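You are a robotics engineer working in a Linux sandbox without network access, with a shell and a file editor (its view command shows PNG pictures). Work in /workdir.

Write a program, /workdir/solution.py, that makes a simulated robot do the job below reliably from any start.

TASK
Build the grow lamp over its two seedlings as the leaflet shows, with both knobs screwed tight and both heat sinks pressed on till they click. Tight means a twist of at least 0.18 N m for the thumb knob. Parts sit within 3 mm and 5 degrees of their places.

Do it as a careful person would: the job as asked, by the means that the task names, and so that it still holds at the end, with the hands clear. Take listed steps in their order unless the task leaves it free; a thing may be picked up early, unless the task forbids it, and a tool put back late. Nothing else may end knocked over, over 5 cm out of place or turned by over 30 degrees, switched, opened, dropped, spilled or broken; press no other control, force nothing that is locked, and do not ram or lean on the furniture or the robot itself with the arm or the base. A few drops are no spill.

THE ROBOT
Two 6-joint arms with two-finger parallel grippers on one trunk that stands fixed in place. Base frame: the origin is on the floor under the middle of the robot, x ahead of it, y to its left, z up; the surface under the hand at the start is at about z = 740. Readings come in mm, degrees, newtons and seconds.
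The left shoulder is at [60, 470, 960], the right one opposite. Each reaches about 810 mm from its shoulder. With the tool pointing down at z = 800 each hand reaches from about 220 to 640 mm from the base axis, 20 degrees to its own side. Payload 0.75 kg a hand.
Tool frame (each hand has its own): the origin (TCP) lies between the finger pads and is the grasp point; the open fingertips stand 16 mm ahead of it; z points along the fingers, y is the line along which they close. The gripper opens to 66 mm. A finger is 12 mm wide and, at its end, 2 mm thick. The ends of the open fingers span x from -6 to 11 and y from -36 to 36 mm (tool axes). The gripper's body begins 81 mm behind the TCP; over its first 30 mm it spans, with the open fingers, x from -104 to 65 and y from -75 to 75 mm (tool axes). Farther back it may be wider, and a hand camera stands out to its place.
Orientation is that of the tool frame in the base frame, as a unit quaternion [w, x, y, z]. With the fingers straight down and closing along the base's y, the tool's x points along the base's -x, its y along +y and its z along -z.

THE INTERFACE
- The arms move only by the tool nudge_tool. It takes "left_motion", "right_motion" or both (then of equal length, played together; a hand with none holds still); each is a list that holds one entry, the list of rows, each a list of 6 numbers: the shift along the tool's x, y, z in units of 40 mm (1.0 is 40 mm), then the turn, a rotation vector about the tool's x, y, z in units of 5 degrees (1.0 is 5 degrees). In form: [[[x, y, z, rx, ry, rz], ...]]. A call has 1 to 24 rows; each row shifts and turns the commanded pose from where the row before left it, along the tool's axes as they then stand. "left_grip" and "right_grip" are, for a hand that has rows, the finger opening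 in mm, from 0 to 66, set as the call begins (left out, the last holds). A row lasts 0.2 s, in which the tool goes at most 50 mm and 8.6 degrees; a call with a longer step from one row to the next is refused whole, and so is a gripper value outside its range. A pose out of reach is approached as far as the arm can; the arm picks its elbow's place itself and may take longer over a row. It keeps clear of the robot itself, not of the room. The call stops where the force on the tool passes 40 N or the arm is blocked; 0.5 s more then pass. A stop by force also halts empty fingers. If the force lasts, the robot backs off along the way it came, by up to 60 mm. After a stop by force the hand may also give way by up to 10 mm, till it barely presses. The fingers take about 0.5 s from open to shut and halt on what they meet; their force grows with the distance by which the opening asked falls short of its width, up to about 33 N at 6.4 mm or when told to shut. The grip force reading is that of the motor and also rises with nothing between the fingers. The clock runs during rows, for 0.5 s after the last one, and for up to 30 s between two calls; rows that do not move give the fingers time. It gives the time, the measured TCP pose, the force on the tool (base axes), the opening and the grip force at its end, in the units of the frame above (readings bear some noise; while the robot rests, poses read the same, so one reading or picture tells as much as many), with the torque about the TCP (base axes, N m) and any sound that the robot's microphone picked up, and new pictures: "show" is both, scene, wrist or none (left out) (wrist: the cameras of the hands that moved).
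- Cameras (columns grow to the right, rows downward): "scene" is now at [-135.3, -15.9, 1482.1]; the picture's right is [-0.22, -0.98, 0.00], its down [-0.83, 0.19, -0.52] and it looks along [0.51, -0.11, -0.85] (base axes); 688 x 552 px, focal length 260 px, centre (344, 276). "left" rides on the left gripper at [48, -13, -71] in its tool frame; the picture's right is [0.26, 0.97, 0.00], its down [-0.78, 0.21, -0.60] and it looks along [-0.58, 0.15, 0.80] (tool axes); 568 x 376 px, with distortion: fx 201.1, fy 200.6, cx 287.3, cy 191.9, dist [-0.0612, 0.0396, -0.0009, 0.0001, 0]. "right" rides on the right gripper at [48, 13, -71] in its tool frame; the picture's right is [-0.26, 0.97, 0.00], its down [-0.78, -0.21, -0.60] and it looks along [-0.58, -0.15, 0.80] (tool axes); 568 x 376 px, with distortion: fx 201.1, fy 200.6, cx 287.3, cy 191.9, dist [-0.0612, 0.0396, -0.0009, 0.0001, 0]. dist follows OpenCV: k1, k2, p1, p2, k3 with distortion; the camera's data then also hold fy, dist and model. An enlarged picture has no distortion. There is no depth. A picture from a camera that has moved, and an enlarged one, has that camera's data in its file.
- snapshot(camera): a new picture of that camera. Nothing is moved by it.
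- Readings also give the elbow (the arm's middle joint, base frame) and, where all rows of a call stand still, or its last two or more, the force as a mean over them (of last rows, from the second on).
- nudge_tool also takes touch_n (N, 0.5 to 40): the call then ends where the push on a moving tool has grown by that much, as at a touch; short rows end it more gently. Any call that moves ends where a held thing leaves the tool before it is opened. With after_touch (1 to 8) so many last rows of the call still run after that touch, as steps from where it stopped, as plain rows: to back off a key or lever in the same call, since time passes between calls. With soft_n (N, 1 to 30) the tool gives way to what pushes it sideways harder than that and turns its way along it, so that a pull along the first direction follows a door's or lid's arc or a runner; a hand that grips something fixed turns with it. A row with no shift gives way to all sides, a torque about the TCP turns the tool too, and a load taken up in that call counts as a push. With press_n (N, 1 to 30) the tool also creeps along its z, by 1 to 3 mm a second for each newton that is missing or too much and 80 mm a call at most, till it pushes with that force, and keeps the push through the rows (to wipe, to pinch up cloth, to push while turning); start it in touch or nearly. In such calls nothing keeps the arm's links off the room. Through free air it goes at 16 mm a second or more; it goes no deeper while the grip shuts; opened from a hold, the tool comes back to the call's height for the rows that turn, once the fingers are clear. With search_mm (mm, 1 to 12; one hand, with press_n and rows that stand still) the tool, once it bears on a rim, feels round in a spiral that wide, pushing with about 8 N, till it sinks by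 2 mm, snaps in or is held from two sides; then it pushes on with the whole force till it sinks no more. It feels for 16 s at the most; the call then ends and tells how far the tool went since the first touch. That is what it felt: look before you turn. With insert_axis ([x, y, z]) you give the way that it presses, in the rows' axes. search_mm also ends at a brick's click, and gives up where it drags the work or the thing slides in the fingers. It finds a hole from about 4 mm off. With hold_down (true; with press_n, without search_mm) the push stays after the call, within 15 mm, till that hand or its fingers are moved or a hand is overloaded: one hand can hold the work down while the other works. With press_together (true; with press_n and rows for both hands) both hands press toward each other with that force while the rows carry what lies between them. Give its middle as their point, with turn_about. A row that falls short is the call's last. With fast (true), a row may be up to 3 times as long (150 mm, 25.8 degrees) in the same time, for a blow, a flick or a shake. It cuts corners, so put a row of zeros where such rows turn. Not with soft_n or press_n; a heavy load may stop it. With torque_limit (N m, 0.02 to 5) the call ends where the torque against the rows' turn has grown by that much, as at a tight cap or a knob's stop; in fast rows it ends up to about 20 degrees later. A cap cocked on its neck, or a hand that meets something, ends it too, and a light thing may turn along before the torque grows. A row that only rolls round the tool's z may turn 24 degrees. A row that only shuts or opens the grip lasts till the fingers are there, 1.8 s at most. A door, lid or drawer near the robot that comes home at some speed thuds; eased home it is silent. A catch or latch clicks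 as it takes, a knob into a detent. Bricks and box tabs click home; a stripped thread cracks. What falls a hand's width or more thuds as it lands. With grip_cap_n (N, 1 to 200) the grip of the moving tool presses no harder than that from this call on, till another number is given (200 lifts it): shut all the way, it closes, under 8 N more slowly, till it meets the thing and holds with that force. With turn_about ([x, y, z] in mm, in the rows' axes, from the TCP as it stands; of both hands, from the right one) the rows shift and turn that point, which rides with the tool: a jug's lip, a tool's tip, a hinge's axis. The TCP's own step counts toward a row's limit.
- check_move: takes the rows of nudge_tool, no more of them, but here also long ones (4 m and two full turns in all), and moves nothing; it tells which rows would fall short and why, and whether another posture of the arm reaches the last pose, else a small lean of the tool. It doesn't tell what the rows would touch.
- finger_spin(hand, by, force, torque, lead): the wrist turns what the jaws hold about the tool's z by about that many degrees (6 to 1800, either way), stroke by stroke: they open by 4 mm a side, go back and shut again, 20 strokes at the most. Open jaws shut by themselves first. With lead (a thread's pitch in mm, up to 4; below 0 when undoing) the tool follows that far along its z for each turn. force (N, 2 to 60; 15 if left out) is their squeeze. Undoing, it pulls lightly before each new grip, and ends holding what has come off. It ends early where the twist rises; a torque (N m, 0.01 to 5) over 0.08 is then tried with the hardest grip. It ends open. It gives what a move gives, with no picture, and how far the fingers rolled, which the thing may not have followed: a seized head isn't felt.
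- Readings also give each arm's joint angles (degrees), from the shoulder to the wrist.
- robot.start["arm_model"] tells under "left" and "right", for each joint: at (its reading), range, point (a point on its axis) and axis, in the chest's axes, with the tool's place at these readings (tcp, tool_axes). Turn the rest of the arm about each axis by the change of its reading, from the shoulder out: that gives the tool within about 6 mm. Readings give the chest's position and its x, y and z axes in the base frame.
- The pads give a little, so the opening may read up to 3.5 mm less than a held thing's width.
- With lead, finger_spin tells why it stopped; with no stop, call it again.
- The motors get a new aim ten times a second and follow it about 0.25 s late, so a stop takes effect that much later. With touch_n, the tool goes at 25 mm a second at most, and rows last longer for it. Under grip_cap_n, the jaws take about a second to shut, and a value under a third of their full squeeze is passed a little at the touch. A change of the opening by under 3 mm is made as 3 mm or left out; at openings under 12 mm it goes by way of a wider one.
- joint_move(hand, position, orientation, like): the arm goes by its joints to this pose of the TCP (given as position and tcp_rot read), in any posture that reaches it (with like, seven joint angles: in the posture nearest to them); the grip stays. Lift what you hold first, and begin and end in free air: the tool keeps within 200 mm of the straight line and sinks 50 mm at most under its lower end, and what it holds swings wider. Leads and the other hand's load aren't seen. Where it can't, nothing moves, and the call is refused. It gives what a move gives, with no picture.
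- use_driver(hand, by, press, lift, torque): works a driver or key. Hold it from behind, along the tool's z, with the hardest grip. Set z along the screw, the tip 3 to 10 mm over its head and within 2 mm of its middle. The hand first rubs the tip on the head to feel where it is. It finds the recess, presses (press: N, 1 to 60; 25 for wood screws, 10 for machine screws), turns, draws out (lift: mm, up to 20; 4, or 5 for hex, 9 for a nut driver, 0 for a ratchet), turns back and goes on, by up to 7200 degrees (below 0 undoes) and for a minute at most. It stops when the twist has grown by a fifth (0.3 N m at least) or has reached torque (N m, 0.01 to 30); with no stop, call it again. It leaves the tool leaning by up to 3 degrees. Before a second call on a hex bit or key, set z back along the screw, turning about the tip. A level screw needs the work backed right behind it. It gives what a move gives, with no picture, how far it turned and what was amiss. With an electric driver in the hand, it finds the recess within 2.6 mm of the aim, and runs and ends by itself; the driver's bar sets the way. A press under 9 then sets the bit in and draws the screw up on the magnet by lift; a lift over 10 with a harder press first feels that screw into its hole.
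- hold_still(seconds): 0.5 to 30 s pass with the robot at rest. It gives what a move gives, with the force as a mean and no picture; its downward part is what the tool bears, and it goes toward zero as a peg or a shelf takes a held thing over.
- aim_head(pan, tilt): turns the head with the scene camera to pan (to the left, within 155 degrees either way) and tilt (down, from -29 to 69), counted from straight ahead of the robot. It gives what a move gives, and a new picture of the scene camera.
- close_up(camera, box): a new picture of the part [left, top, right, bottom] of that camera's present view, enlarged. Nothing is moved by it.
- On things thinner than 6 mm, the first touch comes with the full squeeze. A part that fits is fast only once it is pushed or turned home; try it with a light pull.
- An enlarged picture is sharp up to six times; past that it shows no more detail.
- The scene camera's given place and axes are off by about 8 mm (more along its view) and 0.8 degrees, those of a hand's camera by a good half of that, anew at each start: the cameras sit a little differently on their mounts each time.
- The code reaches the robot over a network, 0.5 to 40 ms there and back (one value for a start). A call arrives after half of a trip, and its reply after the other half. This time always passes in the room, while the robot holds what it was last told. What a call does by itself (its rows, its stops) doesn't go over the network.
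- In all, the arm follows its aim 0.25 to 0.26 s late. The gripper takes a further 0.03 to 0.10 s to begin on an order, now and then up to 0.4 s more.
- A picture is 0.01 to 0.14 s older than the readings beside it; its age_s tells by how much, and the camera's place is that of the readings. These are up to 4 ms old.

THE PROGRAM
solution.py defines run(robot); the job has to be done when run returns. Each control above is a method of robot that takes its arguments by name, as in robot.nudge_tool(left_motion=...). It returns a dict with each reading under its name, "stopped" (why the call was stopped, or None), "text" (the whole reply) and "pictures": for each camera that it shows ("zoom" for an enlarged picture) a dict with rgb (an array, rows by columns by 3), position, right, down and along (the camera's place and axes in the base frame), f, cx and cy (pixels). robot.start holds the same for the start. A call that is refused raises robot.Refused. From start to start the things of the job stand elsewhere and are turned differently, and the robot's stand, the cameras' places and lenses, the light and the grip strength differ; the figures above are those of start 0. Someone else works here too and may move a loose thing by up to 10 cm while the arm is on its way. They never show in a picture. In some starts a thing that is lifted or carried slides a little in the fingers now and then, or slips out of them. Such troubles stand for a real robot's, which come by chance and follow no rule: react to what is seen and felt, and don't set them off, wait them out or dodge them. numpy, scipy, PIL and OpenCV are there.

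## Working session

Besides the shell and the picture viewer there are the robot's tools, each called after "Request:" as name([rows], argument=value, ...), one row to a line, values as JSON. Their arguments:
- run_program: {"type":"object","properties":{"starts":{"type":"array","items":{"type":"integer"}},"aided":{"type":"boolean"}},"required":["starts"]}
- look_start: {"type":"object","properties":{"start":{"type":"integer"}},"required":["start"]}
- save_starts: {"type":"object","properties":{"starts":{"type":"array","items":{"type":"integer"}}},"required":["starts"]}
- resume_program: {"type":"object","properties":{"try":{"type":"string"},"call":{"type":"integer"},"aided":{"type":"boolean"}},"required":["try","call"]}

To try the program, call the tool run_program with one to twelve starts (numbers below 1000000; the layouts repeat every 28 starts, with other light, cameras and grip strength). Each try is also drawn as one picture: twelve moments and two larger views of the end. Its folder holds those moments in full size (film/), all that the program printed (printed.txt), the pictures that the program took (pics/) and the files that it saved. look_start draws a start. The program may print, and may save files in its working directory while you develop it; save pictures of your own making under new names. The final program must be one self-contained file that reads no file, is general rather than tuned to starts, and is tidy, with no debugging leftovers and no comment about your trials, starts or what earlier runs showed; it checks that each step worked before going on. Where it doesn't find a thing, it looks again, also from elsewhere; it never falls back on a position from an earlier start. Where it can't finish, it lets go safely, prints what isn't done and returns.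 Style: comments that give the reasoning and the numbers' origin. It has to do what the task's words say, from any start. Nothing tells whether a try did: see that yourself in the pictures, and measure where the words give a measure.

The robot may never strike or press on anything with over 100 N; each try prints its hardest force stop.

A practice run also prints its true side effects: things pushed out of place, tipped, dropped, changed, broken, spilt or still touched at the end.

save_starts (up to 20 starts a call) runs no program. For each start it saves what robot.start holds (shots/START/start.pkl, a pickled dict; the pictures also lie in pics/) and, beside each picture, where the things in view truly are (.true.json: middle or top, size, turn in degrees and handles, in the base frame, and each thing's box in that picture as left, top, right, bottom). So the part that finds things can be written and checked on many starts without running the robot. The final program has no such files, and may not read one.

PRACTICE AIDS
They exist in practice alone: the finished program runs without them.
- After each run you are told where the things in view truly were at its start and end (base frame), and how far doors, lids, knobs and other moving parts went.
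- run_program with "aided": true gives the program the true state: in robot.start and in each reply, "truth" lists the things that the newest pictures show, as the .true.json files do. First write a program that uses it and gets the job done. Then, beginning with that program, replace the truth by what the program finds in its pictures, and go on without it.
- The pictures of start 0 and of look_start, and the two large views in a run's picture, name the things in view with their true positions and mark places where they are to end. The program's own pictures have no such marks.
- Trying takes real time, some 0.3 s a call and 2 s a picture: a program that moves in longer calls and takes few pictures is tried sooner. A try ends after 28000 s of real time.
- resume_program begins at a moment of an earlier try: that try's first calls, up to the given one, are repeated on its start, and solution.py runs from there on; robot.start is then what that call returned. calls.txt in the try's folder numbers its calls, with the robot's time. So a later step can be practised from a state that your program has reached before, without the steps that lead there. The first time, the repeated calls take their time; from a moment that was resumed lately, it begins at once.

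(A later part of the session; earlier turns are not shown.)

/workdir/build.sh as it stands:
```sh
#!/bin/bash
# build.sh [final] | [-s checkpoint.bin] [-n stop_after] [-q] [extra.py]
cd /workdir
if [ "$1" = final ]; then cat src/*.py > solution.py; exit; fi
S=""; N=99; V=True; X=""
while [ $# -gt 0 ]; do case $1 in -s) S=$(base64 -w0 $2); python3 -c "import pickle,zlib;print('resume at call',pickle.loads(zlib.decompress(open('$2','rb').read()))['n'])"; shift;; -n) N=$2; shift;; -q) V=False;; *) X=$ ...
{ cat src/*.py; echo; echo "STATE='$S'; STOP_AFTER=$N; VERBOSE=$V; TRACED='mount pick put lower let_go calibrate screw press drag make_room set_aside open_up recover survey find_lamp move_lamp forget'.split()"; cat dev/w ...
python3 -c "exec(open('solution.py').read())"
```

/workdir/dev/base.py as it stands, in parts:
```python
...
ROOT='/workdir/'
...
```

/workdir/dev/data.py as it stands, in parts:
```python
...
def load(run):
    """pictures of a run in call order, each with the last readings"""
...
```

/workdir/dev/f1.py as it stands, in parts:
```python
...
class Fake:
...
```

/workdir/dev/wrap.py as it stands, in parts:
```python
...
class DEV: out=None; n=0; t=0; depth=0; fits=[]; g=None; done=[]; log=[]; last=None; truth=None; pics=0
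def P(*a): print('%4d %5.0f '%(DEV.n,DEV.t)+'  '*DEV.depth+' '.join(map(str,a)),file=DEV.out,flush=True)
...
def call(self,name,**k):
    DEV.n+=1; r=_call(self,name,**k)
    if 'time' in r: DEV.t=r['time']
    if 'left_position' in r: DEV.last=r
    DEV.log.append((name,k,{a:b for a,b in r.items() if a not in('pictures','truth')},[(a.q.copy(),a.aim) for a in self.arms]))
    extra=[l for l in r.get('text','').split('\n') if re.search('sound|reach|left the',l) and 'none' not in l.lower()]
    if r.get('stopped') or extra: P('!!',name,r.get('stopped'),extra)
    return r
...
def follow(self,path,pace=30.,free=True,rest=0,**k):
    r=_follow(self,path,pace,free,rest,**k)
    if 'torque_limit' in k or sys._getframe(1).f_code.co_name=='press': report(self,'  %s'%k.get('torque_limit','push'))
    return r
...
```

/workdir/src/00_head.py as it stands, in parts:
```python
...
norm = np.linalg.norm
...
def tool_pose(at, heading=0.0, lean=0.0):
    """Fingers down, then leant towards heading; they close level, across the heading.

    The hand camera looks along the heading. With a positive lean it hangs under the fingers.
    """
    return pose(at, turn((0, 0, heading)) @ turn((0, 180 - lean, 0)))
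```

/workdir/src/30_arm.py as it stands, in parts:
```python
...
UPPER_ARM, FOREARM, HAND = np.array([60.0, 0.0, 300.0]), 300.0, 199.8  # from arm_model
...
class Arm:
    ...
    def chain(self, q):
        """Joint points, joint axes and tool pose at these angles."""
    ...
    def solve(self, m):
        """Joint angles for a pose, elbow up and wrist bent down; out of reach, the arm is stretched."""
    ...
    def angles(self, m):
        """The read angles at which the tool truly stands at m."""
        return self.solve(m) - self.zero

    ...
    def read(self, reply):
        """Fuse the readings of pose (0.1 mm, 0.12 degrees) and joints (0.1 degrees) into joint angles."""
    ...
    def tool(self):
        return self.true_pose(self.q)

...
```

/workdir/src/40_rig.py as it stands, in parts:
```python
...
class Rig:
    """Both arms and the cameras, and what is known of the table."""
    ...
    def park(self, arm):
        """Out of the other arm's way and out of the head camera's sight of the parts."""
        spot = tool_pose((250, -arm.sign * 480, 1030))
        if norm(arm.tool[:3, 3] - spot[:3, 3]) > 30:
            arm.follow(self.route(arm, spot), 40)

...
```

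```bash
cd /workdir && grep -E "J3|J5" runs/020_start0/out.txt | awk '{ $1="";$2="";print}' | cut -d'|' -f1-3 | awk 'NR<=64 || NR%2==0' | cut -c1-130
```

```text
  J3 aim 0.00 0.00 0.10 0.00 0.00 0.00 | q 0.15 -0.05 -0.49 -0.02 0.29 0.45 | lag -0.15 0.05 0.59 0.02 -0.29 -0.45 
  J3 aim 0.00 0.00 0.20 0.00 0.00 0.00 | q 0.13 -0.07 -0.40 -0.02 0.26 0.45 | lag -0.13 0.07 0.60 0.02 -0.26 -0.45 
  J3 aim 0.00 0.00 0.30 0.00 0.00 0.00 | q 0.14 -0.03 -0.06 -0.02 0.03 0.41 | lag -0.14 0.03 0.36 0.02 -0.03 -0.41 
  J3 aim 0.00 0.00 0.40 0.00 0.00 0.00 | q 0.12 -0.06 0.21 -0.01 -0.09 0.40 | lag -0.12 0.06 0.19 0.01 0.09 -0.40 
  J3 aim 0.00 0.00 0.50 0.00 0.00 0.00 | q 0.11 -0.03 0.22 -0.14 0.09 0.05 | lag -0.11 0.03 0.28 0.14 -0.09 -0.05 
  J3 aim 0.00 0.00 0.60 0.00 0.00 0.00 | q 0.11 -0.03 0.22 -0.14 0.09 0.05 | lag -0.11 0.03 0.38 0.14 -0.09 -0.05 
  J3 aim 0.00 0.00 0.70 0.00 0.00 0.00 | q 0.11 -0.01 0.25 -0.12 0.12 0.05 | lag -0.11 0.01 0.45 0.12 -0.12 -0.05 
  J3 aim 0.00 0.00 0.80 0.00 0.00 0.00 | q 0.11 -0.05 0.32 -0.12 0.11 0.05 | lag -0.11 0.05 0.48 0.12 -0.11 -0.05 
  J3 aim 0.00 0.00 0.90 0.00 0.00 0.00 | q 0.11 -0.04 0.31 -0.01 0.39 -0.00 | lag -0.11 0.04 0.59 0.01 -0.39 0.00 
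  J3 aim 0.00 0.00 1.00 0.00 0.00 0.00 | q 0.12 -0.01 0.26 -0.05 0.52 -0.00 | lag -0.12 0.01 0.74 0.05 -0.52 0.00 
  J3 aim 0.00 0.00 1.10 0.00 0.00 0.00 | q 0.09 0.00 0.25 0.01 0.52 0.05 | lag -0.09 -0.00 0.85 -0.01 -0.52 -0.05 
  J3 aim 0.00 0.00 1.20 0.00 0.00 0.00 | q 0.02 -0.01 0.68 -0.02 0.33 0.02 | lag -0.02 0.01 0.52 0.02 -0.33 -0.02 
  J3 aim 0.00 0.00 1.30 0.00 0.00 0.00 | q 0.06 -0.02 1.16 -0.03 0.01 0.02 | lag -0.06 0.02 0.14 0.03 -0.01 -0.02 
  J3 aim 0.00 0.00 1.40 0.00 0.00 0.00 | q 0.05 0.02 1.42 0.00 -0.14 0.01 | lag -0.05 -0.02 -0.02 -0.00 0.14 -0.01 
  J3 aim 0.00 0.00 1.50 0.00 0.00 0.00 | q 0.04 0.03 1.44 -0.00 -0.13 0.01 | lag -0.04 -0.03 0.06 0.00 0.13 -0.01 
  J3 aim 0.00 0.00 1.60 0.00 0.00 0.00 | q 0.04 0.03 1.44 -0.00 -0.13 0.01 | lag -0.04 -0.03 0.16 0.00 0.13 -0.01 
  J3 aim 0.00 0.00 1.50 0.00 0.00 0.00 | q 0.03 0.04 1.46 -0.00 -0.13 0.01 | lag -0.03 -0.04 0.04 0.00 0.13 -0.01 
  J3 aim 0.00 0.00 1.40 0.00 0.00 0.00 | q 0.04 0.07 1.42 -0.03 -0.01 0.01 | lag -0.04 -0.07 -0.02 0.03 0.01 -0.01 
  J3 aim 0.00 0.00 1.30 0.00 0.00 0.00 | q 0.04 0.09 1.22 -0.03 0.18 0.01 | lag -0.04 -0.09 0.08 0.03 -0.18 -0.01 
  J3 aim 0.00 0.00 1.20 0.00 0.00 0.00 | q 0.01 0.08 0.93 -0.01 0.37 -0.00 | lag -0.01 -0.08 0.27 0.01 -0.37 0.00 
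  J3 aim 0.00 0.00 1.10 0.00 0.00 0.00 | q 0.01 0.09 0.91 -0.01 0.36 -0.00 | lag -0.01 -0.09 0.19 0.01 -0.36 0.00 
  J3 aim 0.00 0.00 1.00 0.00 0.00 0.00 | q -0.01 0.10 0.67 -0.01 0.54 -0.01 | lag 0.01 -0.10 0.33 0.01 -0.54 0.01 
  J3 aim 0.00 0.00 0.90 0.00 0.00 0.00 | q 0.02 0.12 0.97 -0.03 -0.20 0.00 | lag -0.02 -0.12 -0.07 0.03 0.20 -0.00 
  J3 aim 0.00 0.00 0.80 0.00 0.00 0.00 | q -0.00 0.09 0.54 -0.02 0.31 -0.01 | lag 0.00 -0.09 0.26 0.02 -0.31 0.01 
  J3 aim 0.00 0.00 0.70 0.00 0.00 0.00 | q 0.01 0.15 0.25 -0.04 0.44 -0.00 | lag -0.01 -0.15 0.45 0.04 -0.44 0.00 
  J3 aim 0.00 0.00 0.60 0.00 0.00 0.00 | q 0.02 0.17 0.20 -0.04 0.47 -0.00 | lag -0.02 -0.17 0.40 0.04 -0.47 0.00 
  J3 aim 0.00 0.00 0.50 0.00 0.00 0.00 | q -0.00 0.40 -0.76 -0.04 0.99 -0.05 | lag 0.00 -0.40 1.26 0.04 -0.99 0.05 
  J3 aim 0.00 0.00 0.40 0.00 0.00 0.00 | q -0.01 0.40 -0.76 -0.03 0.99 0.01 | lag 0.01 -0.40 1.16 0.03 -0.99 -0.01 
  J3 aim 0.00 0.00 0.30 0.00 0.00 0.00 | q -0.04 0.48 -1.14 0.01 1.13 -0.00 | lag 0.04 -0.48 1.44 -0.01 -1.13 0.00 
  J3 aim 0.00 0.00 0.20 0.00 0.00 0.00 | q -0.03 0.49 -1.15 -0.01 1.09 0.00 | lag 0.03 -0.49 1.35 0.01 -1.09 -0.00 
  J3 aim 0.00 0.00 0.10 0.00 0.00 0.00 | q -0.04 0.54 -1.24 -0.01 1.14 -0.00 | lag 0.04 -0.54 1.34 0.01 -1.14 0.00 
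  J3 aim 0.00 0.00 0.00 0.00 0.00 0.00 | q -0.05 0.51 -0.76 0.24 0.39 0.01 | lag 0.05 -0.51 0.76 -0.24 -0.39 -0.01 
  J3 aim 0.00 0.00 -0.10 0.00 0.00 0.00 | q -0.06 0.56 -0.73 0.01 0.36 -0.01 | lag 0.06 -0.56 0.63 -0.01 -0.36 0.01 
  J3 aim 0.00 0.00 -0.20 0.00 0.00 0.00 | q -0.05 0.57 -0.78 0.01 0.39 -0.01 | lag 0.05 -0.57 0.58 -0.01 -0.39 0.01 
  J3 aim 0.00 0.00 -0.30 0.00 0.00 0.00 | q -0.06 0.57 -0.79 0.01 0.38 -0.01 | lag 0.06 -0.57 0.49 -0.01 -0.38 0.01 
  J3 aim 0.00 0.00 -0.40 0.00 0.00 0.00 | q -0.04 0.54 -1.21 -0.01 0.46 -0.01 | lag 0.04 -0.54 0.81 0.01 -0.46 0.01 
  J3 aim 0.00 0.00 -0.50 0.00 0.00 0.00 | q -0.04 0.53 -1.17 -0.01 0.34 -0.01 | lag 0.04 -0.53 0.67 0.01 -0.34 0.01 
  J3 aim 0.00 0.00 -0.60 0.00 0.00 0.00 | q -0.04 0.54 -1.18 -0.01 0.33 -0.00 | lag 0.04 -0.54 0.58 0.01 -0.33 0.00 
  J3 aim 0.00 0.00 -0.70 0.00 0.00 0.00 | q -0.04 0.57 -1.27 -0.03 0.38 -0.00 | lag 0.04 -0.57 0.57 0.03 -0.38 0.00 
  J3 aim 0.00 0.00 -0.80 0.00 0.00 0.00 | q -0.03 0.57 -2.16 -0.02 0.92 -0.00 | lag 0.03 -0.57 1.36 0.02 -0.92 0.00 
  J3 aim 0.00 0.00 -0.90 0.00 0.00 0.00 | q -0.04 0.61 -2.38 0.00 0.97 -0.00 | lag 0.04 -0.61 1.48 -0.00 -0.97 0.00 
  J3 aim 0.00 0.00 -1.00 0.00 0.00 0.00 | q -0.04 0.62 -2.38 0.00 0.97 -0.00 | lag 0.04 -0.62 1.38 -0.00 -0.97 0.00 
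  J3 aim 0.00 0.00 -1.10 0.00 0.00 0.00 | q -0.03 0.64 -2.68 -0.01 1.20 0.00 | lag 0.03 -0.64 1.58 0.01 -1.20 -0.00 
  J3 aim 0.00 0.00 -1.20 0.00 0.00 0.00 | q -0.02 0.78 -3.13 0.01 1.34 0.01 | lag 0.02 -0.78 1.93 -0.01 -1.34 -0.01 
  J3 aim 0.00 0.00 -1.30 0.00 0.00 0.00 | q -0.03 0.85 -3.08 -0.01 1.05 0.00 | lag 0.03 -0.85 1.78 0.01 -1.05 -0.00 
  J3 aim 0.00 0.00 -1.40 0.00 0.00 0.00 | q -0.03 0.85 -3.09 -0.01 1.05 0.00 | lag 0.03 -0.85 1.69 0.01 -1.05 -0.00 
  J3 aim 0.00 0.00 -1.50 0.00 0.00 0.00 | q -0.03 0.86 -3.11 -0.01 1.03 0.00 | lag 0.03 -0.86 1.61 0.01 -1.03 -0.00 
  J3 aim 0.00 0.00 -1.60 0.00 0.00 0.00 | q -0.02 0.81 -2.88 0.21 0.65 0.02 | lag 0.02 -0.81 1.28 -0.21 -0.65 -0.02 
  J3 aim 0.00 0.00 -1.50 0.00 0.00 0.00 | q -0.01 0.81 -2.85 0.19 0.63 0.02 | lag 0.01 -0.81 1.35 -0.19 -0.63 -0.02 
  J3 aim 0.00 0.00 -1.40 0.00 0.00 0.00 | q -0.02 0.81 -2.49 0.19 0.36 0.02 | lag 0.02 -0.81 1.09 -0.19 -0.36 -0.02 
  J3 aim 0.00 0.00 -1.30 0.00 0.00 0.00 | q -0.02 0.82 -2.47 0.20 0.39 0.02 | lag 0.02 -0.82 1.17 -0.20 -0.39 -0.02 
  J3 aim 0.00 0.00 -1.20 0.00 0.00 0.00 | q -0.07 0.79 -2.33 0.21 0.44 0.00 | lag 0.07 -0.79 1.13 -0.21 -0.44 -0.00 
  J3 aim 0.00 0.00 -1.10 0.00 0.00 0.00 | q -0.07 0.77 -2.27 0.21 0.39 0.00 | lag 0.07 -0.77 1.17 -0.21 -0.39 -0.00 
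  J3 aim 0.00 0.00 -1.00 0.00 0.00 0.00 | q -0.06 0.79 -1.80 0.18 0.19 0.00 | lag 0.06 -0.79 0.80 -0.18 -0.19 -0.00 
  J3 aim 0.00 0.00 -0.90 0.00 0.00 0.00 | q -0.04 0.79 -1.77 -0.04 0.20 -0.01 | lag 0.04 -0.79 0.87 0.04 -0.20 0.01 
  J3 aim 0.00 0.00 -0.80 0.00 0.00 0.00 | q -0.07 0.79 -1.77 -0.01 0.40 -0.01 | lag 0.07 -0.79 0.97 0.01 -0.40 0.01 
  J3 aim 0.00 0.00 -0.70 0.00 0.00 0.00 | q -0.07 0.79 -1.77 -0.01 0.41 -0.01 | lag 0.07 -0.79 1.07 0.01 -0.41 0.01 
  J3 aim 0.00 0.00 -0.60 0.00 0.00 0.00 | q -0.04 0.81 -1.56 -0.01 0.42 -0.00 | lag 0.04 -0.81 0.96 0.01 -0.42 0.00 
  J3 aim 0.00 0.00 -0.50 0.00 0.00 0.00 | q -0.04 0.77 -1.46 -0.01 0.34 -0.00 | lag 0.04 -0.77 0.96 0.01 -0.34 0.00 
  J3 aim 0.00 0.00 -0.40 0.00 0.00 0.00 | q -0.04 0.78 -1.48 -0.01 0.47 -0.00 | lag 0.04 -0.78 1.08 0.01 -0.47 0.00 
  J3 aim 0.00 0.00 -0.30 0.00 0.00 0.00 | q -0.04 0.77 -1.41 -0.01 0.45 -0.00 | lag 0.04 -0.77 1.11 0.01 -0.45 0.00 
  J3 aim 0.00 0.00 -0.20 0.00 0.00 0.00 | q -0.05 0.78 -1.18 -0.02 0.38 -0.01 | lag 0.05 -0.78 0.98 0.02 -0.38 0.01 
  J3 aim 0.00 0.00 -0.10 0.00 0.00 0.00 | q -0.04 0.78 -0.69 -0.03 0.17 -0.01 | lag 0.04 -0.78 0.59 0.03 -0.17 0.01 
  J3 aim 0.00 0.00 0.00 0.00 0.00 0.00 | q -0.05 0.75 -0.46 -0.01 0.03 -0.01 | lag 0.05 -0.75 0.46 0.01 -0.03 0.01 
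  J5 aim 0.00 0.00 0.00 0.00 0.20 0.00 | q -0.04 0.77 0.03 -0.02 -0.12 -0.01 | lag 0.04 -0.77 -0.03 0.02 0.32 0.01 
  J5 aim 0.00 0.00 0.00 0.00 0.40 0.00 | q -0.05 0.72 0.12 -0.00 -0.14 -0.01 | lag 0.05 -0.72 -0.12 0.00 0.54 0.01 
  J5 aim 0.00 0.00 0.00 0.00 0.60 0.00 | q -0.01 0.71 0.05 0.12 0.29 0.02 | lag 0.01 -0.71 -0.05 -0.12 0.31 -0.02 
  J5 aim 0.00 0.00 0.00 0.00 0.80 0.00 | q -0.03 0.76 -0.86 -0.09 1.29 -0.01 | lag 0.03 -0.76 0.86 0.09 -0.49 0.01 
  J5 aim 0.00 0.00 0.00 0.00 1.00 0.00 | q -0.04 0.74 -1.24 -0.10 1.87 0.03 | lag 0.04 -0.74 1.24 0.10 -0.87 -0.03 
  J5 aim 0.00 0.00 0.00 0.00 1.20 0.00 | q -0.03 0.76 -1.29 -0.09 1.89 0.04 | lag 0.03 -0.76 1.29 0.09 -0.69 -0.04 
  J5 aim 0.00 0.00 0.00 0.00 1.40 0.00 | q -0.03 0.77 -0.73 -0.11 1.55 -0.01 | lag 0.03 -0.77 0.73 0.11 -0.15 0.01 
  J5 aim 0.00 0.00 0.00 0.00 1.20 0.00 | q -0.02 0.79 -0.78 -0.12 1.56 -0.00 | lag 0.02 -0.79 0.78 0.12 -0.36 0.00 
  J5 aim 0.00 0.00 0.00 0.00 1.00 0.00 | q -0.03 0.78 -0.80 -0.12 1.56 -0.01 | lag 0.03 -0.78 0.80 0.12 -0.56 0.01 
  J5 aim 0.00 0.00 0.00 0.00 0.80 0.00 | q -0.01 0.76 -1.46 -0.01 1.92 0.01 | lag 0.01 -0.76 1.46 0.01 -1.12 -0.01 
  J5 aim 0.00 0.00 0.00 0.00 0.60 0.00 | q -0.03 0.80 -1.07 0.10 1.19 0.01 | lag 0.03 -0.80 1.07 -0.10 -0.59 -0.01 
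  J5 aim 0.00 0.00 0.00 0.00 0.40 0.00 | q -0.03 0.80 -1.08 0.08 1.15 0.01 | lag 0.03 -0.80 1.08 -0.08 -0.75 -0.01 
  J5 aim 0.00 0.00 0.00 0.00 0.20 0.00 | q -0.05 0.81 -1.08 0.08 0.86 -0.00 | lag 0.05 -0.81 1.08 -0.08 -0.66 0.00 
  J5 aim 0.00 0.00 0.00 0.00 0.00 0.00 | q -0.02 0.79 -1.05 0.10 0.60 0.01 | lag 0.02 -0.79 1.05 -0.10 -0.60 -0.01 
  J5 aim 0.00 0.00 0.00 0.00 -0.20 0.00 | q -0.02 0.78 -0.98 0.10 0.49 0.01 | lag 0.02 -0.78 0.98 -0.10 -0.69 -0.01 
  J5 aim 0.00 0.00 0.00 0.00 -0.40 0.00 | q -0.03 0.80 -0.99 0.10 0.18 0.01 | lag 0.03 -0.80 0.99 -0.10 -0.58 -0.01 
  J5 aim 0.00 0.00 0.00 0.00 -0.60 0.00 | q -0.01 0.78 -0.86 0.07 -0.09 0.01 | lag 0.01 -0.78 0.86 -0.07 -0.51 -0.01 
  J5 aim 0.00 0.00 0.00 0.00 -0.80 0.00 | q -0.03 0.76 -0.65 0.08 -0.17 0.00 | lag 0.03 -0.76 0.65 -0.08 -0.63 -0.00 
  J5 aim 0.00 0.00 0.00 0.00 -1.00 0.00 | q -0.03 0.77 -0.73 0.07 -0.16 0.00 | lag 0.03 -0.77 0.73 -0.07 -0.84 -0.00 
  J5 aim 0.00 0.00 0.00 0.00 -1.20 0.00 | q -0.06 0.80 -0.75 0.20 -0.61 0.00 | lag 0.06 -0.80 0.75 -0.20 -0.59 -0.00 
  J5 aim 0.00 0.00 0.00 0.00 -1.40 0.00 | q -0.04 0.76 -0.65 0.14 -0.69 0.01 | lag 0.04 -0.76 0.65 -0.14 -0.71 -0.01 
  J5 aim 0.00 0.00 0.00 0.00 -1.20 0.00 | q -0.02 0.76 -0.65 0.09 -0.70 0.01 | lag 0.02 -0.76 0.65 -0.09 -0.50 -0.01 
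  J5 aim 0.00 0.00 0.00 0.00 -1.00 0.00 | q -0.03 0.76 -0.28 0.10 -1.01 0.01 | lag 0.03 -0.76 0.28 -0.10 0.01 -0.01 
  J5 aim 0.00 0.00 0.00 0.00 -0.80 0.00 | q -0.03 0.74 0.21 0.09 -1.00 0.01 | lag 0.03 -0.74 -0.21 -0.09 0.20 -0.01 
  J5 aim 0.00 0.00 0.00 0.00 -0.60 0.00 | q -0.04 0.73 0.18 0.10 -0.80 0.00 | lag 0.04 -0.73 -0.18 -0.10 0.20 -0.00 
  J5 aim 0.00 0.00 0.00 0.00 -0.40 0.00 | q -0.04 0.71 0.17 0.10 -0.79 0.00 | lag 0.04 -0.71 -0.17 -0.10 0.39 -0.00 
  J5 aim 0.00 0.00 0.00 0.00 -0.20 0.00 | q -0.03 0.72 -0.07 -0.14 -0.12 -0.01 | lag 0.03 -0.72 0.07 0.14 -0.08 0.01 
  J5 aim 0.00 0.00 0.00 0.00 0.00 0.00 | q -0.05 0.71 -0.58 0.08 0.38 -0.00 | lag 0.05 -0.71 0.58 -0.08 -0.38 0.00 
```

```bash
cd /workdir && cat > dev/id2.py <<'EOF'
exec(open('/workdir/dev/sid.py').read().split("if __name__")[0])
run='020_start0'
L=pickle.load(open(ROOT+'runs/%s/log.pkl'%run,'rb')); g=Rig(Fake(0)); a=g.arms[0]
print(L[2][1]); print(L[3][1]); print(L[3][2]['text'])
for i in range(2,68):
    n,k,r,st=L[i]; q,aim=st[0]
    qa=a.solve(aim); pw=lambda q:a.chain(q)[0][3]
    w=aim[:3,3]-HAND*aim[:3,2]
    d=pw(q)-w; u=(w-a.shoulder)/norm(w-a.shoulder)
    print(i,aim[:3,3],Rotation.from_matrix(aim[:3,:3]).as_quat().round(4)*1000,'rad err %.2f'%(d@u),'lag',(qa-q)[[1,2,4]],'tcp err',a.chain(q)[2][:3,3]-aim[:3,3])
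EOF
python3 dev/id2.py | cut -c1-230
```

```text
{'right_motion': [[[0.0064248767483540805, -2.4155993904173557e-05, 0.01287984762482779, -7.635000862174553e-05, 0.01999971139965852, 7.559501712648106e-05]]], 'right_grip': 66.0}
{'right_motion': [[[0.006424876748347685, -2.415599390275247e-05, 0.01287984762482779, -7.635000862169609e-05, 0.019999711399655815, 7.55950171225665e-05]]], 'right_grip': 66.0}
time: 8.5
left_position: [248.9, 480.2, 1028.2]
left_tcp_rot: [0.003, 0.001, 1.0, -0.009]
left_force: [3.6, -0.8, 1.9]
left_torque: [-0.04, 0.19, 0.03]
left_finger_gap: 66.0
left_finger_force: 0.1
left_joint angles: [-4.2, -32.6, 0.0, 125.9, 1.0, 86.5, -4.4]
left_elbow: [-51.1, 462.0, 1244.9]
right_position: [440.4, -88.6, 996.9]
right_tcp_rot: [-0.002, -0.381, 0.924, 0.001]
right_force: [3.9, 4.4, 4.0]
right_torque: [-0.23, 0.17, -0.01]
right_finger_gap: 66.0
right_finger_force: 0.0
right_joint angles: [45.0, 41.8, 0.0, 38.2, 0.2, 100.4, 0.3]
right_elbow: [232.9, -296.9, 1143.9]
right joints allow a turn about the tool's z of: [170.0, -170.0]
chest position: [-0.1, 0.0, 960.0]
chest axes: [[1.0, 0.0, 0.0], [0.0, 1.0, 0.0], [0.0, 0.0, 1.0]]
head pan, tilt: [-12.5, 58.7]
2 [441.19 -89.47 994.2 ] [-383.4  923.6    0.1   -4.8] rad err 0.59 lag [ 0.05  0.49 -0.29] tcp err [-0.77  1.09  3.  ]
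3 [441.   -89.66 993.69] [-383.4  923.6   -0.2   -5.6] rad err 0.62 lag [ 0.07  0.5  -0.26] tcp err [-0.59  1.08  3.22]
4 [440.82 -89.84 993.17] [-383.4  923.6   -0.6   -6.4] rad err 0.32 lag [ 0.03  0.26 -0.03] tcp err [-0.5   1.26  1.62]
5 [440.63 -90.03 992.66] [-383.4  923.6   -0.9   -7.2] rad err 0.11 lag [0.06 0.09 0.09] tcp err [-0.42  1.14  1.03]
6 [440.44 -90.21 992.15] [-383.4  923.6   -1.2   -8. ] rad err 0.23 lag [ 0.03  0.18 -0.09] tcp err [-0.33  0.52  1.25]
7 [440.26 -90.4  991.64] [-383.4  923.6   -1.6   -8.8] rad err 0.35 lag [ 0.03  0.28 -0.09] tcp err [-0.14  0.71  1.76]
8 [440.07 -90.59 991.13] [-383.4  923.5   -1.9   -9.6] rad err 0.45 lag [ 0.01  0.35 -0.12] tcp err [-0.05  0.8   1.87]
9 [439.88 -90.78 990.62] [-383.4  923.5   -2.2  -10.4] rad err 0.47 lag [ 0.05  0.38 -0.11] tcp err [-0.06  0.89  2.38]
10 [439.69 -90.97 990.11] [-383.4  923.5   -2.6  -11.2] rad err 0.62 lag [ 0.04  0.49 -0.39] tcp err [-0.78  0.67  2.89]
11 [439.5  -91.16 989.6 ] [-383.3  923.5   -2.9  -12. ] rad err 0.80 lag [ 0.01  0.64 -0.52] tcp err [-0.77  0.58  3.41]
12 [439.31 -91.35 989.09] [-383.3  923.5   -3.2  -12.8] rad err 0.94 lag [-0.    0.75 -0.52] tcp err [-0.49  0.76  3.81]
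13 [439.11 -91.54 988.58] [-383.3  923.5   -3.6  -13.7] rad err 0.54 lag [ 0.01  0.42 -0.33] tcp err [-0.08  0.06  2.22]
14 [438.92 -91.73 988.07] [-383.3  923.5   -3.9  -14.5] rad err 0.05 lag [ 0.02  0.04 -0.01] tcp err [-0.29  0.35  0.33]
15 [438.73 -91.92 987.57] [-383.3  923.5   -4.2  -15.3] rad err -0.16 lag [-0.02 -0.12  0.14] tcp err [-0.22  0.42 -0.86]
16 [438.54 -92.11 987.06] [-383.3  923.5   -4.6  -16.1] rad err -0.05 lag [-0.03 -0.04  0.13] tcp err [-0.02  0.52 -0.45]
17 [438.34 -92.31 986.55] [-383.3  923.5   -4.9  -16.9] rad err 0.07 lag [-0.03  0.06  0.13] tcp err [ 0.17  0.72 -0.05]
18 [438.15 -92.5  986.05] [-383.3  923.4   -5.2  -17.7] rad err 0.18 lag [-0.04  0.14  0.13] tcp err [0.37 0.82 0.26]
19 [438.34 -92.31 986.55] [-383.3  923.5   -4.9  -16.9] rad err 0.10 lag [-0.07  0.08  0.01] tcp err [-0.02  0.42 -0.25]
20 [438.54 -92.11 987.06] [-383.3  923.5   -4.6  -16.1] rad err 0.24 lag [-0.09  0.18 -0.18] tcp err [-0.22  0.12  0.14]
21 [438.73 -91.92 987.57] [-383.3  923.5   -4.2  -15.3] rad err 0.48 lag [-0.08  0.37 -0.37] tcp err [-0.21 -0.16  1.14]
22 [438.92 -91.73 988.07] [-383.3  923.5   -3.9  -14.5] rad err 0.38 lag [-0.09  0.29 -0.36] tcp err [-0.31 -0.26  0.73]
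23 [439.11 -91.54 988.58] [-383.3  923.5   -3.6  -13.7] rad err 0.55 lag [-0.1   0.43 -0.54] tcp err [-0.4  -0.54  1.32]
24 [439.31 -91.35 989.09] [-383.3  923.5   -3.2  -12.8] rad err 0.04 lag [-0.12  0.03  0.2 ] tcp err [ 0.52  0.67 -0.98]
25 [439.5  -91.16 989.6 ] [-383.3  923.5   -2.9  -12. ] rad err 0.46 lag [-0.09  0.36 -0.31] tcp err [ 0.02 -0.13  1.  ]
26 [439.69 -90.97 990.11] [-383.4  923.5   -2.6  -11.2] rad err 0.70 lag [-0.15  0.55 -0.44] tcp err [ 0.03 -0.01  1.39]
27 [439.88 -90.78 990.62] [-383.4  923.5   -2.2  -10.4] rad err 0.64 lag [-0.17  0.5  -0.47] tcp err [-0.17 -0.12  0.98]
28 [440.07 -90.59 991.13] [-383.4  923.5   -1.9   -9.6] rad err 1.68 lag [-0.4   1.36 -0.99] tcp err [0.35 0.11 3.28]
29 [440.26 -90.4  991.64] [-383.4  923.6   -1.6   -8.8] rad err 1.56 lag [-0.4   1.26 -0.99] tcp err [ 0.16 -0.08  2.77]
30 [440.44 -90.21 992.15] [-383.4  923.6   -1.2   -8. ] rad err 1.89 lag [-0.48  1.54 -1.13] tcp err [0.48 0.03 3.45]
31 [440.63 -90.03 992.66] [-383.4  923.6   -0.9   -7.2] rad err 1.77 lag [-0.49  1.45 -1.09] tcp err [ 0.4  -0.05  2.85]
32 [440.82 -89.84 993.17] [-383.4  923.6   -0.6   -6.4] rad err 1.75 lag [-0.54  1.44 -1.14] tcp err [ 0.32 -0.23  2.33]
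33 [441.   -89.66 993.69] [-383.4  923.6   -0.2   -5.6] rad err 1.06 lag [-0.51  0.86 -0.39] tcp err [ 0.61  1.07 -0.38]
34 [441.19 -89.47 994.2 ] [-383.4  923.6    0.1   -4.8] rad err 0.89 lag [-0.56  0.73 -0.36] tcp err [ 1.04  0.3  -1.5 ]
35 [441.37 -89.29 994.71] [-383.4  923.6    0.4   -4. ] rad err 0.83 lag [-0.57  0.68 -0.39] tcp err [ 0.84  0.2  -1.91]
36 [441.56 -89.1  995.23] [-383.4  923.6    0.7   -3.2] rad err 0.72 lag [-0.57  0.59 -0.38] tcp err [ 0.75  0.01 -2.33]
37 [441.74 -88.92 995.74] [-383.4  923.6    1.1   -2.4] rad err 1.10 lag [-0.54  0.91 -0.46] tcp err [ 1.08  0.44 -0.44]
38 [441.92 -88.74 996.26] [-383.4  923.6    1.4   -1.5] rad err 0.93 lag [-0.53  0.77 -0.34] tcp err [ 1.1   0.46 -1.06]
39 [442.11 -88.56 996.77] [-383.4  923.6    1.7   -0.7] rad err 0.81 lag [-0.54  0.68 -0.33] tcp err [ 0.92  0.37 -1.58]
40 [442.29 -88.38 997.29] [-383.4  923.6    2.1    0.1] rad err 0.80 lag [-0.57  0.67 -0.38] tcp err [ 0.84  0.2  -1.98]
41 [442.47 -88.2  997.8 ] [-383.4  923.6    2.4    0.9] rad err 1.72 lag [-0.57  1.46 -0.92] tcp err [0.85 0.31 2.1 ]
42 [442.65 -88.02 998.32] [-383.4  923.6    2.7    1.7] rad err 1.86 lag [-0.61  1.58 -0.97] tcp err [0.96 0.42 2.38]
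43 [442.83 -87.84 998.84] [-383.4  923.6    3.1    2.5] rad err 1.73 lag [-0.62  1.48 -0.97] tcp err [0.79 0.25 1.77]
44 [443.01 -87.66 999.35] [-383.4  923.6    3.4    3.3] rad err 1.95 lag [-0.64  1.68 -1.2 ] tcp err [0.52 0.08 2.55]
45 [443.18 -87.48 999.87] [-383.4  923.6    3.7    4.1] rad err 2.33 lag [-0.78  2.03 -1.34] tcp err [0.75 0.51 3.03]
46 [ 443.36  -87.31 1000.39] [-383.4  923.6    4.1    4.9] rad err 2.17 lag [-0.85  1.88 -1.05] tcp err [1.34 0.9  1.62]
47 [ 443.54  -87.13 1000.91] [-383.4  923.6    4.4    5.7] rad err 2.05 lag [-0.85  1.79 -1.05] tcp err [1.16 0.73 1.2 ]
48 [ 443.72  -86.96 1001.43] [-383.4  923.5    4.7    6.5] rad err 1.95 lag [-0.86  1.71 -1.03] tcp err [1.08 0.64 0.67]
49 [ 443.89  -86.78 1001.95] [-383.4  923.5    5.1    7.3] rad err 1.58 lag [-0.81  1.38 -0.65] tcp err [ 0.83  1.59 -0.54]
50 [ 444.07  -86.61 1002.47] [-383.4  923.5    5.4    8.1] rad err 1.43 lag [-0.81  1.25 -0.63] tcp err [ 0.65  1.41 -1.27]
51 [ 443.89  -86.78 1001.95] [-383.4  923.5    5.1    7.3] rad err 1.13 lag [-0.81  0.99 -0.36] tcp err [ 0.92  1.58 -2.54]
52 [ 443.72  -86.96 1001.43] [-383.4  923.5    4.7    6.5] rad err 1.23 lag [-0.82  1.07 -0.39] tcp err [ 1.    1.66 -2.23]
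53 [ 443.54  -87.13 1000.91] [-383.4  923.6    4.4    5.7] rad err 1.20 lag [-0.79  1.03 -0.44] tcp err [ 1.09  1.16 -2.1 ]
54 [ 443.36  -87.31 1000.39] [-383.4  923.6    4.1    4.9] rad err 1.25 lag [-0.77  1.07 -0.39] tcp err [ 1.26  1.32 -1.79]
55 [443.18 -87.48 999.87] [-383.4  923.6    3.7    4.1] rad err 0.81 lag [-0.79  0.7  -0.19] tcp err [ 1.12  1.18 -3.88]
56 [443.01 -87.66 999.35] [-383.4  923.6    3.4    3.3] rad err 0.90 lag [-0.79  0.77 -0.2 ] tcp err [ 1.61  0.87 -3.45]
57 [442.83 -87.84 998.84] [-383.4  923.6    3.1    2.5] rad err 1.02 lag [-0.79  0.87 -0.4 ] tcp err [ 1.39  0.45 -3.04]
58 [442.65 -88.02 998.32] [-383.4  923.6    2.7    1.7] rad err 1.15 lag [-0.79  0.97 -0.41] tcp err [ 1.56  0.63 -2.42]
59 [442.47 -88.2  997.8 ] [-383.4  923.6    2.4    0.9] rad err 1.01 lag [-0.81  0.86 -0.42] tcp err [ 1.15  0.61 -3.2 ]
60 [442.29 -88.38 997.29] [-383.4  923.6    2.1    0.1] rad err 1.03 lag [-0.77  0.86 -0.34] tcp err [ 1.33  0.79 -2.79]
61 [442.11 -88.56 996.77] [-383.4  923.6    1.7   -0.7] rad err 1.17 lag [-0.78  0.98 -0.47] tcp err [ 1.22  0.67 -2.37]
62 [441.92 -88.74 996.26] [-383.4  923.6    1.4   -1.5] rad err 1.21 lag [-0.77  1.01 -0.45] tcp err [ 1.32  0.78 -2.05]
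63 [441.74 -88.92 995.74] [-383.4  923.6    1.1   -2.4] rad err 1.06 lag [-0.78  0.88 -0.38] tcp err [ 1.37  0.63 -2.84]
64 [441.56 -89.1  995.23] [-383.4  923.6    0.7   -3.2] rad err 0.57 lag [-0.78  0.49 -0.17] tcp err [ 1.16  0.42 -4.82]
65 [441.37 -89.29 994.71] [-383.4  923.6    0.4   -4. ] rad err 0.42 lag [-0.75  0.36 -0.03] tcp err [ 1.25  0.51 -5.22]
66 [441.19 -89.47 994.2 ] [-383.4  923.6    0.1   -4.8] rad err 0.14 lag [-0.77  0.15  0.06] tcp err [ 1.13  0.29 -6.5 ]
67 [440.94 -89.72 994.2 ] [-383.4  923.6   -0.2   -5.6] rad err -0.10 lag [-0.77 -0.03  0.22] tcp err [ 1.09  0.44 -7.4 ]
```

```bash
cd /workdir && cat > dev/x_id.py <<'EOF'
def begin(g): pass
def checkpoint(g,tag): pass
def experiment(g):
    a=g.arms[0]; g.park(g.arms[1])
    f=lambda v:' '.join('%5.2f'%x for x in v)
    m=tool_pose((440,-90,1000),45,0)
    a.follow([a.angles(m)],30)
    base=a.solve(a.aim); aim=a.aim
    def show(tag): P(tag,'q',f(a.q-base),'|',f(a.tool[:3,3]-aim[:3,3]),'F',DEV.last['right_force'])
    for i in range(24): g.call('nudge_tool',right_motion=[[[0,0,0,0,0,0]]]); show('zero')
    for i in range(6): g.call('hold_still',seconds=1); show('hold')
    for i in range(24): g.call('nudge_tool',right_motion=[[[0,0,-.25,0,0,0],[0,0,.125,0,0,0],[0,0,.125,0,0,0]]]); show('updown')
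    for i in range(8): g.call('nudge_tool',right_motion=[[[0,0,0,0,0,0]]*12]); show('zero12')
EOF
./build.sh dev/x_id.py; grep -E "J2|J1" runs/020_start0/out.txt | awk '{ $1="";$2="";print}' | cut -d'|' -f1,3 | awk 'NR%3==0' | cut -c1-130
```

```text
  J2 aim 0.00 0.60 0.00 0.00 0.00 0.00 | lag 0.06 -0.14 0.86 -0.09 -0.38 0.00 
  J2 aim 0.00 1.20 0.00 0.00 0.00 0.00 | lag 0.03 0.23 0.38 -0.08 -0.19 -0.00 
  J2 aim 0.00 1.80 0.00 0.00 0.00 0.00 | lag 0.05 0.48 -0.06 -0.06 0.01 0.00 
  J2 aim 0.00 2.40 0.00 0.00 0.00 0.00 | lag 0.03 0.51 0.06 0.01 -0.00 -0.04 
  J2 aim 0.00 3.00 0.00 0.00 0.00 0.00 | lag 0.02 0.38 0.17 0.01 -0.24 -0.04 
  J2 aim 0.00 2.80 0.00 0.00 0.00 0.00 | lag 0.02 0.02 0.36 0.01 -0.30 -0.05 
  J2 aim 0.00 2.20 0.00 0.00 0.00 0.00 | lag 0.04 -0.60 1.06 -0.01 -0.80 0.01 
  J2 aim 0.00 1.60 0.00 0.00 0.00 0.00 | lag 0.04 -1.19 0.64 -0.07 -0.42 -0.00 
  J2 aim 0.00 1.00 0.00 0.00 0.00 0.00 | lag 0.06 -1.78 0.76 0.02 -0.49 0.01 
  J2 aim 0.00 0.40 0.00 0.00 0.00 0.00 | lag 0.05 -2.28 0.64 0.01 -0.29 0.01 
  J2 aim 0.00 -0.20 0.00 0.00 0.00 0.00 | lag 0.02 -2.17 0.58 0.00 -0.19 -0.00 
  J2 aim 0.00 -0.80 0.00 0.00 0.00 0.00 | lag 0.06 -2.63 1.07 -0.21 -0.52 -0.05 
  J2 aim 0.00 -1.40 0.00 0.00 0.00 0.00 | lag 0.06 -2.56 0.84 -0.21 -0.65 -0.00 
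  J2 aim 0.00 -2.00 0.00 0.00 0.00 0.00 | lag 0.07 -2.55 1.26 -0.18 -0.54 -0.04 
  J2 aim 0.00 -2.60 0.00 0.00 0.00 0.00 | lag 0.04 -2.81 1.37 -0.07 -0.70 -0.00 
  J2 aim 0.00 -3.20 0.00 0.00 0.00 0.00 | lag 0.06 -2.88 1.29 -0.10 -0.78 0.00 
  J2 aim 0.00 -2.60 0.00 0.00 0.00 0.00 | lag 0.04 -2.02 0.69 -0.09 -0.31 -0.01 
  J2 aim 0.00 -2.00 0.00 0.00 0.00 0.00 | lag 0.06 -1.37 0.73 -0.06 -0.34 0.01 
  J2 aim 0.00 -1.40 0.00 0.00 0.00 0.00 | lag 0.07 -0.77 0.97 -0.09 -0.40 0.01 
  J2 aim 0.00 -0.80 0.00 0.00 0.00 0.00 | lag 0.08 -0.19 0.34 -0.08 -0.03 0.02 
  J2 aim 0.00 -0.20 0.00 0.00 0.00 0.00 | lag 0.05 0.13 0.49 0.01 -0.37 0.01 
  J1 aim 0.12 0.00 0.00 0.00 0.00 0.00 | lag 0.17 0.17 0.45 -0.07 -0.24 0.00 
  J1 aim 0.30 0.00 0.00 0.00 0.00 0.00 | lag 0.06 0.08 0.57 0.03 -0.27 -0.11 
  J1 aim 0.48 0.00 0.00 0.00 0.00 0.00 | lag 0.11 0.06 0.60 0.05 -0.29 -0.12 
  J1 aim 0.54 0.00 0.00 0.00 0.00 0.00 | lag 0.11 -0.16 0.97 0.02 -0.59 -0.10 
  J1 aim 0.36 0.00 0.00 0.00 0.00 0.00 | lag -0.09 -0.20 1.00 0.01 -0.55 -0.11 
  J1 aim 0.18 0.00 0.00 0.00 0.00 0.00 | lag -0.23 -0.22 1.01 0.03 -0.52 0.03 
  J1 aim 0.00 0.00 0.00 0.00 0.00 0.00 | lag -0.15 -0.24 0.49 0.02 -0.21 0.09 
  J1 aim -0.18 0.00 0.00 0.00 0.00 0.00 | lag -0.15 -0.25 0.50 0.04 -0.19 0.06 
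  J1 aim -0.36 0.00 0.00 0.00 0.00 0.00 | lag -0.13 -0.24 0.47 0.02 -0.22 0.14 
  J1 aim -0.54 0.00 0.00 0.00 0.00 0.00 | lag -0.10 -0.30 0.58 0.02 -0.20 0.02 
  J1 aim -0.48 0.00 0.00 0.00 0.00 0.00 | lag -0.01 -0.31 0.56 0.03 -0.20 -0.01 
  J1 aim -0.30 0.00 0.00 0.00 0.00 0.00 | lag 0.17 -0.33 0.62 0.01 -0.29 -0.01 
  J1 aim -0.12 0.00 0.00 0.00 0.00 0.00 | lag 0.23 -0.37 0.64 0.00 -0.35 -0.02 
```

Request:
run_program(starts=[0])

```text
start 0: the program ran to its end; ended at 84 s after 64 calls; force stops 0; side effects: none; picture: runs/021_start0/film.png
truly, at the start (base frame, mm): lamp base middle [445.0, -40.0, 759.0], turned -90.0 degrees; pot saucer middle [315.0, -71.0, 757.0], turned -102.0 degrees; lamp bar middle [556.0, -50.0, 747.0], turned -91.0 degrees; square post middle [537.0, 171.0, 832.0], turned -104.0 degrees; seedling pot middle [309.0, 104.0, 780.0], turned 62.0 degrees; lamp shade middle [663.0, -270.0, 762.0], turned -71.0 degrees; light module middle [365.0, 189.0, 749.0], turned 5.0 degrees; square post middle [601.0, 154.0, 832.0], turned -104.0 degrees; seedling pot middle [457.0, 178.0, 780.0], turned -167.0 degrees; lamp shade middle [366.0, -366.0, 762.0], turned 135.0 degrees; light module middle [293.0, -300.0, 749.0], turned 141.0 degrees; thumb knob middle [497.0, -312.0, 753.0], turned 81.0 degrees; heat sink middle [475.0, -232.0, 755.0], turned -110.0 degrees; thumb knob middle [558.0, -252.0, 753.0], turned 113.0 degrees; heat sink middle [340.0, -228.0, 755.0], turned 150.0 degrees; post holder middle [569.0, 163.0, 754.0], turned -104.0 degrees
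truly, at the end (base frame, mm): lamp base middle [445.0, -40.0, 759.0], turned -90.0 degrees; pot saucer middle [315.0, -71.0, 757.0], turned -102.0 degrees; lamp bar middle [556.0, -50.0, 747.0], turned -91.0 degrees; square post middle [537.0, 171.0, 832.0], turned -104.0 degrees; seedling pot middle [309.0, 104.0, 780.0], turned 62.0 degrees; lamp shade middle [663.0, -270.0, 762.0], turned -71.0 degrees; light module middle [365.0, 189.0, 749.0], turned 5.0 degrees; square post middle [601.0, 154.0, 832.0], turned -104.0 degrees; seedling pot middle [457.0, 178.0, 780.0], turned -167.0 degrees; lamp shade middle [366.0, -366.0, 762.0], turned 135.0 degrees; light module middle [293.0, -300.0, 749.0], turned 141.0 degrees; thumb knob middle [497.0, -312.0, 753.0], turned 81.0 degrees; heat sink middle [475.0, -232.0, 755.0], turned -110.0 degrees; thumb knob middle [558.0, -252.0, 753.0], turned 113.0 degrees; heat sink middle [340.0, -228.0, 755.0], turned 150.0 degrees; brown carton right bottom flap middle [335.0, 530.0, 744.0], turned to -0.0 degrees (shut 90.0, open 0.0)
truly, parts that move: brown carton right bottom flap turns from 90 (shut) to 0 (open) degrees: -0 at the start, -0 to -0 on the way, -0 at the end
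```

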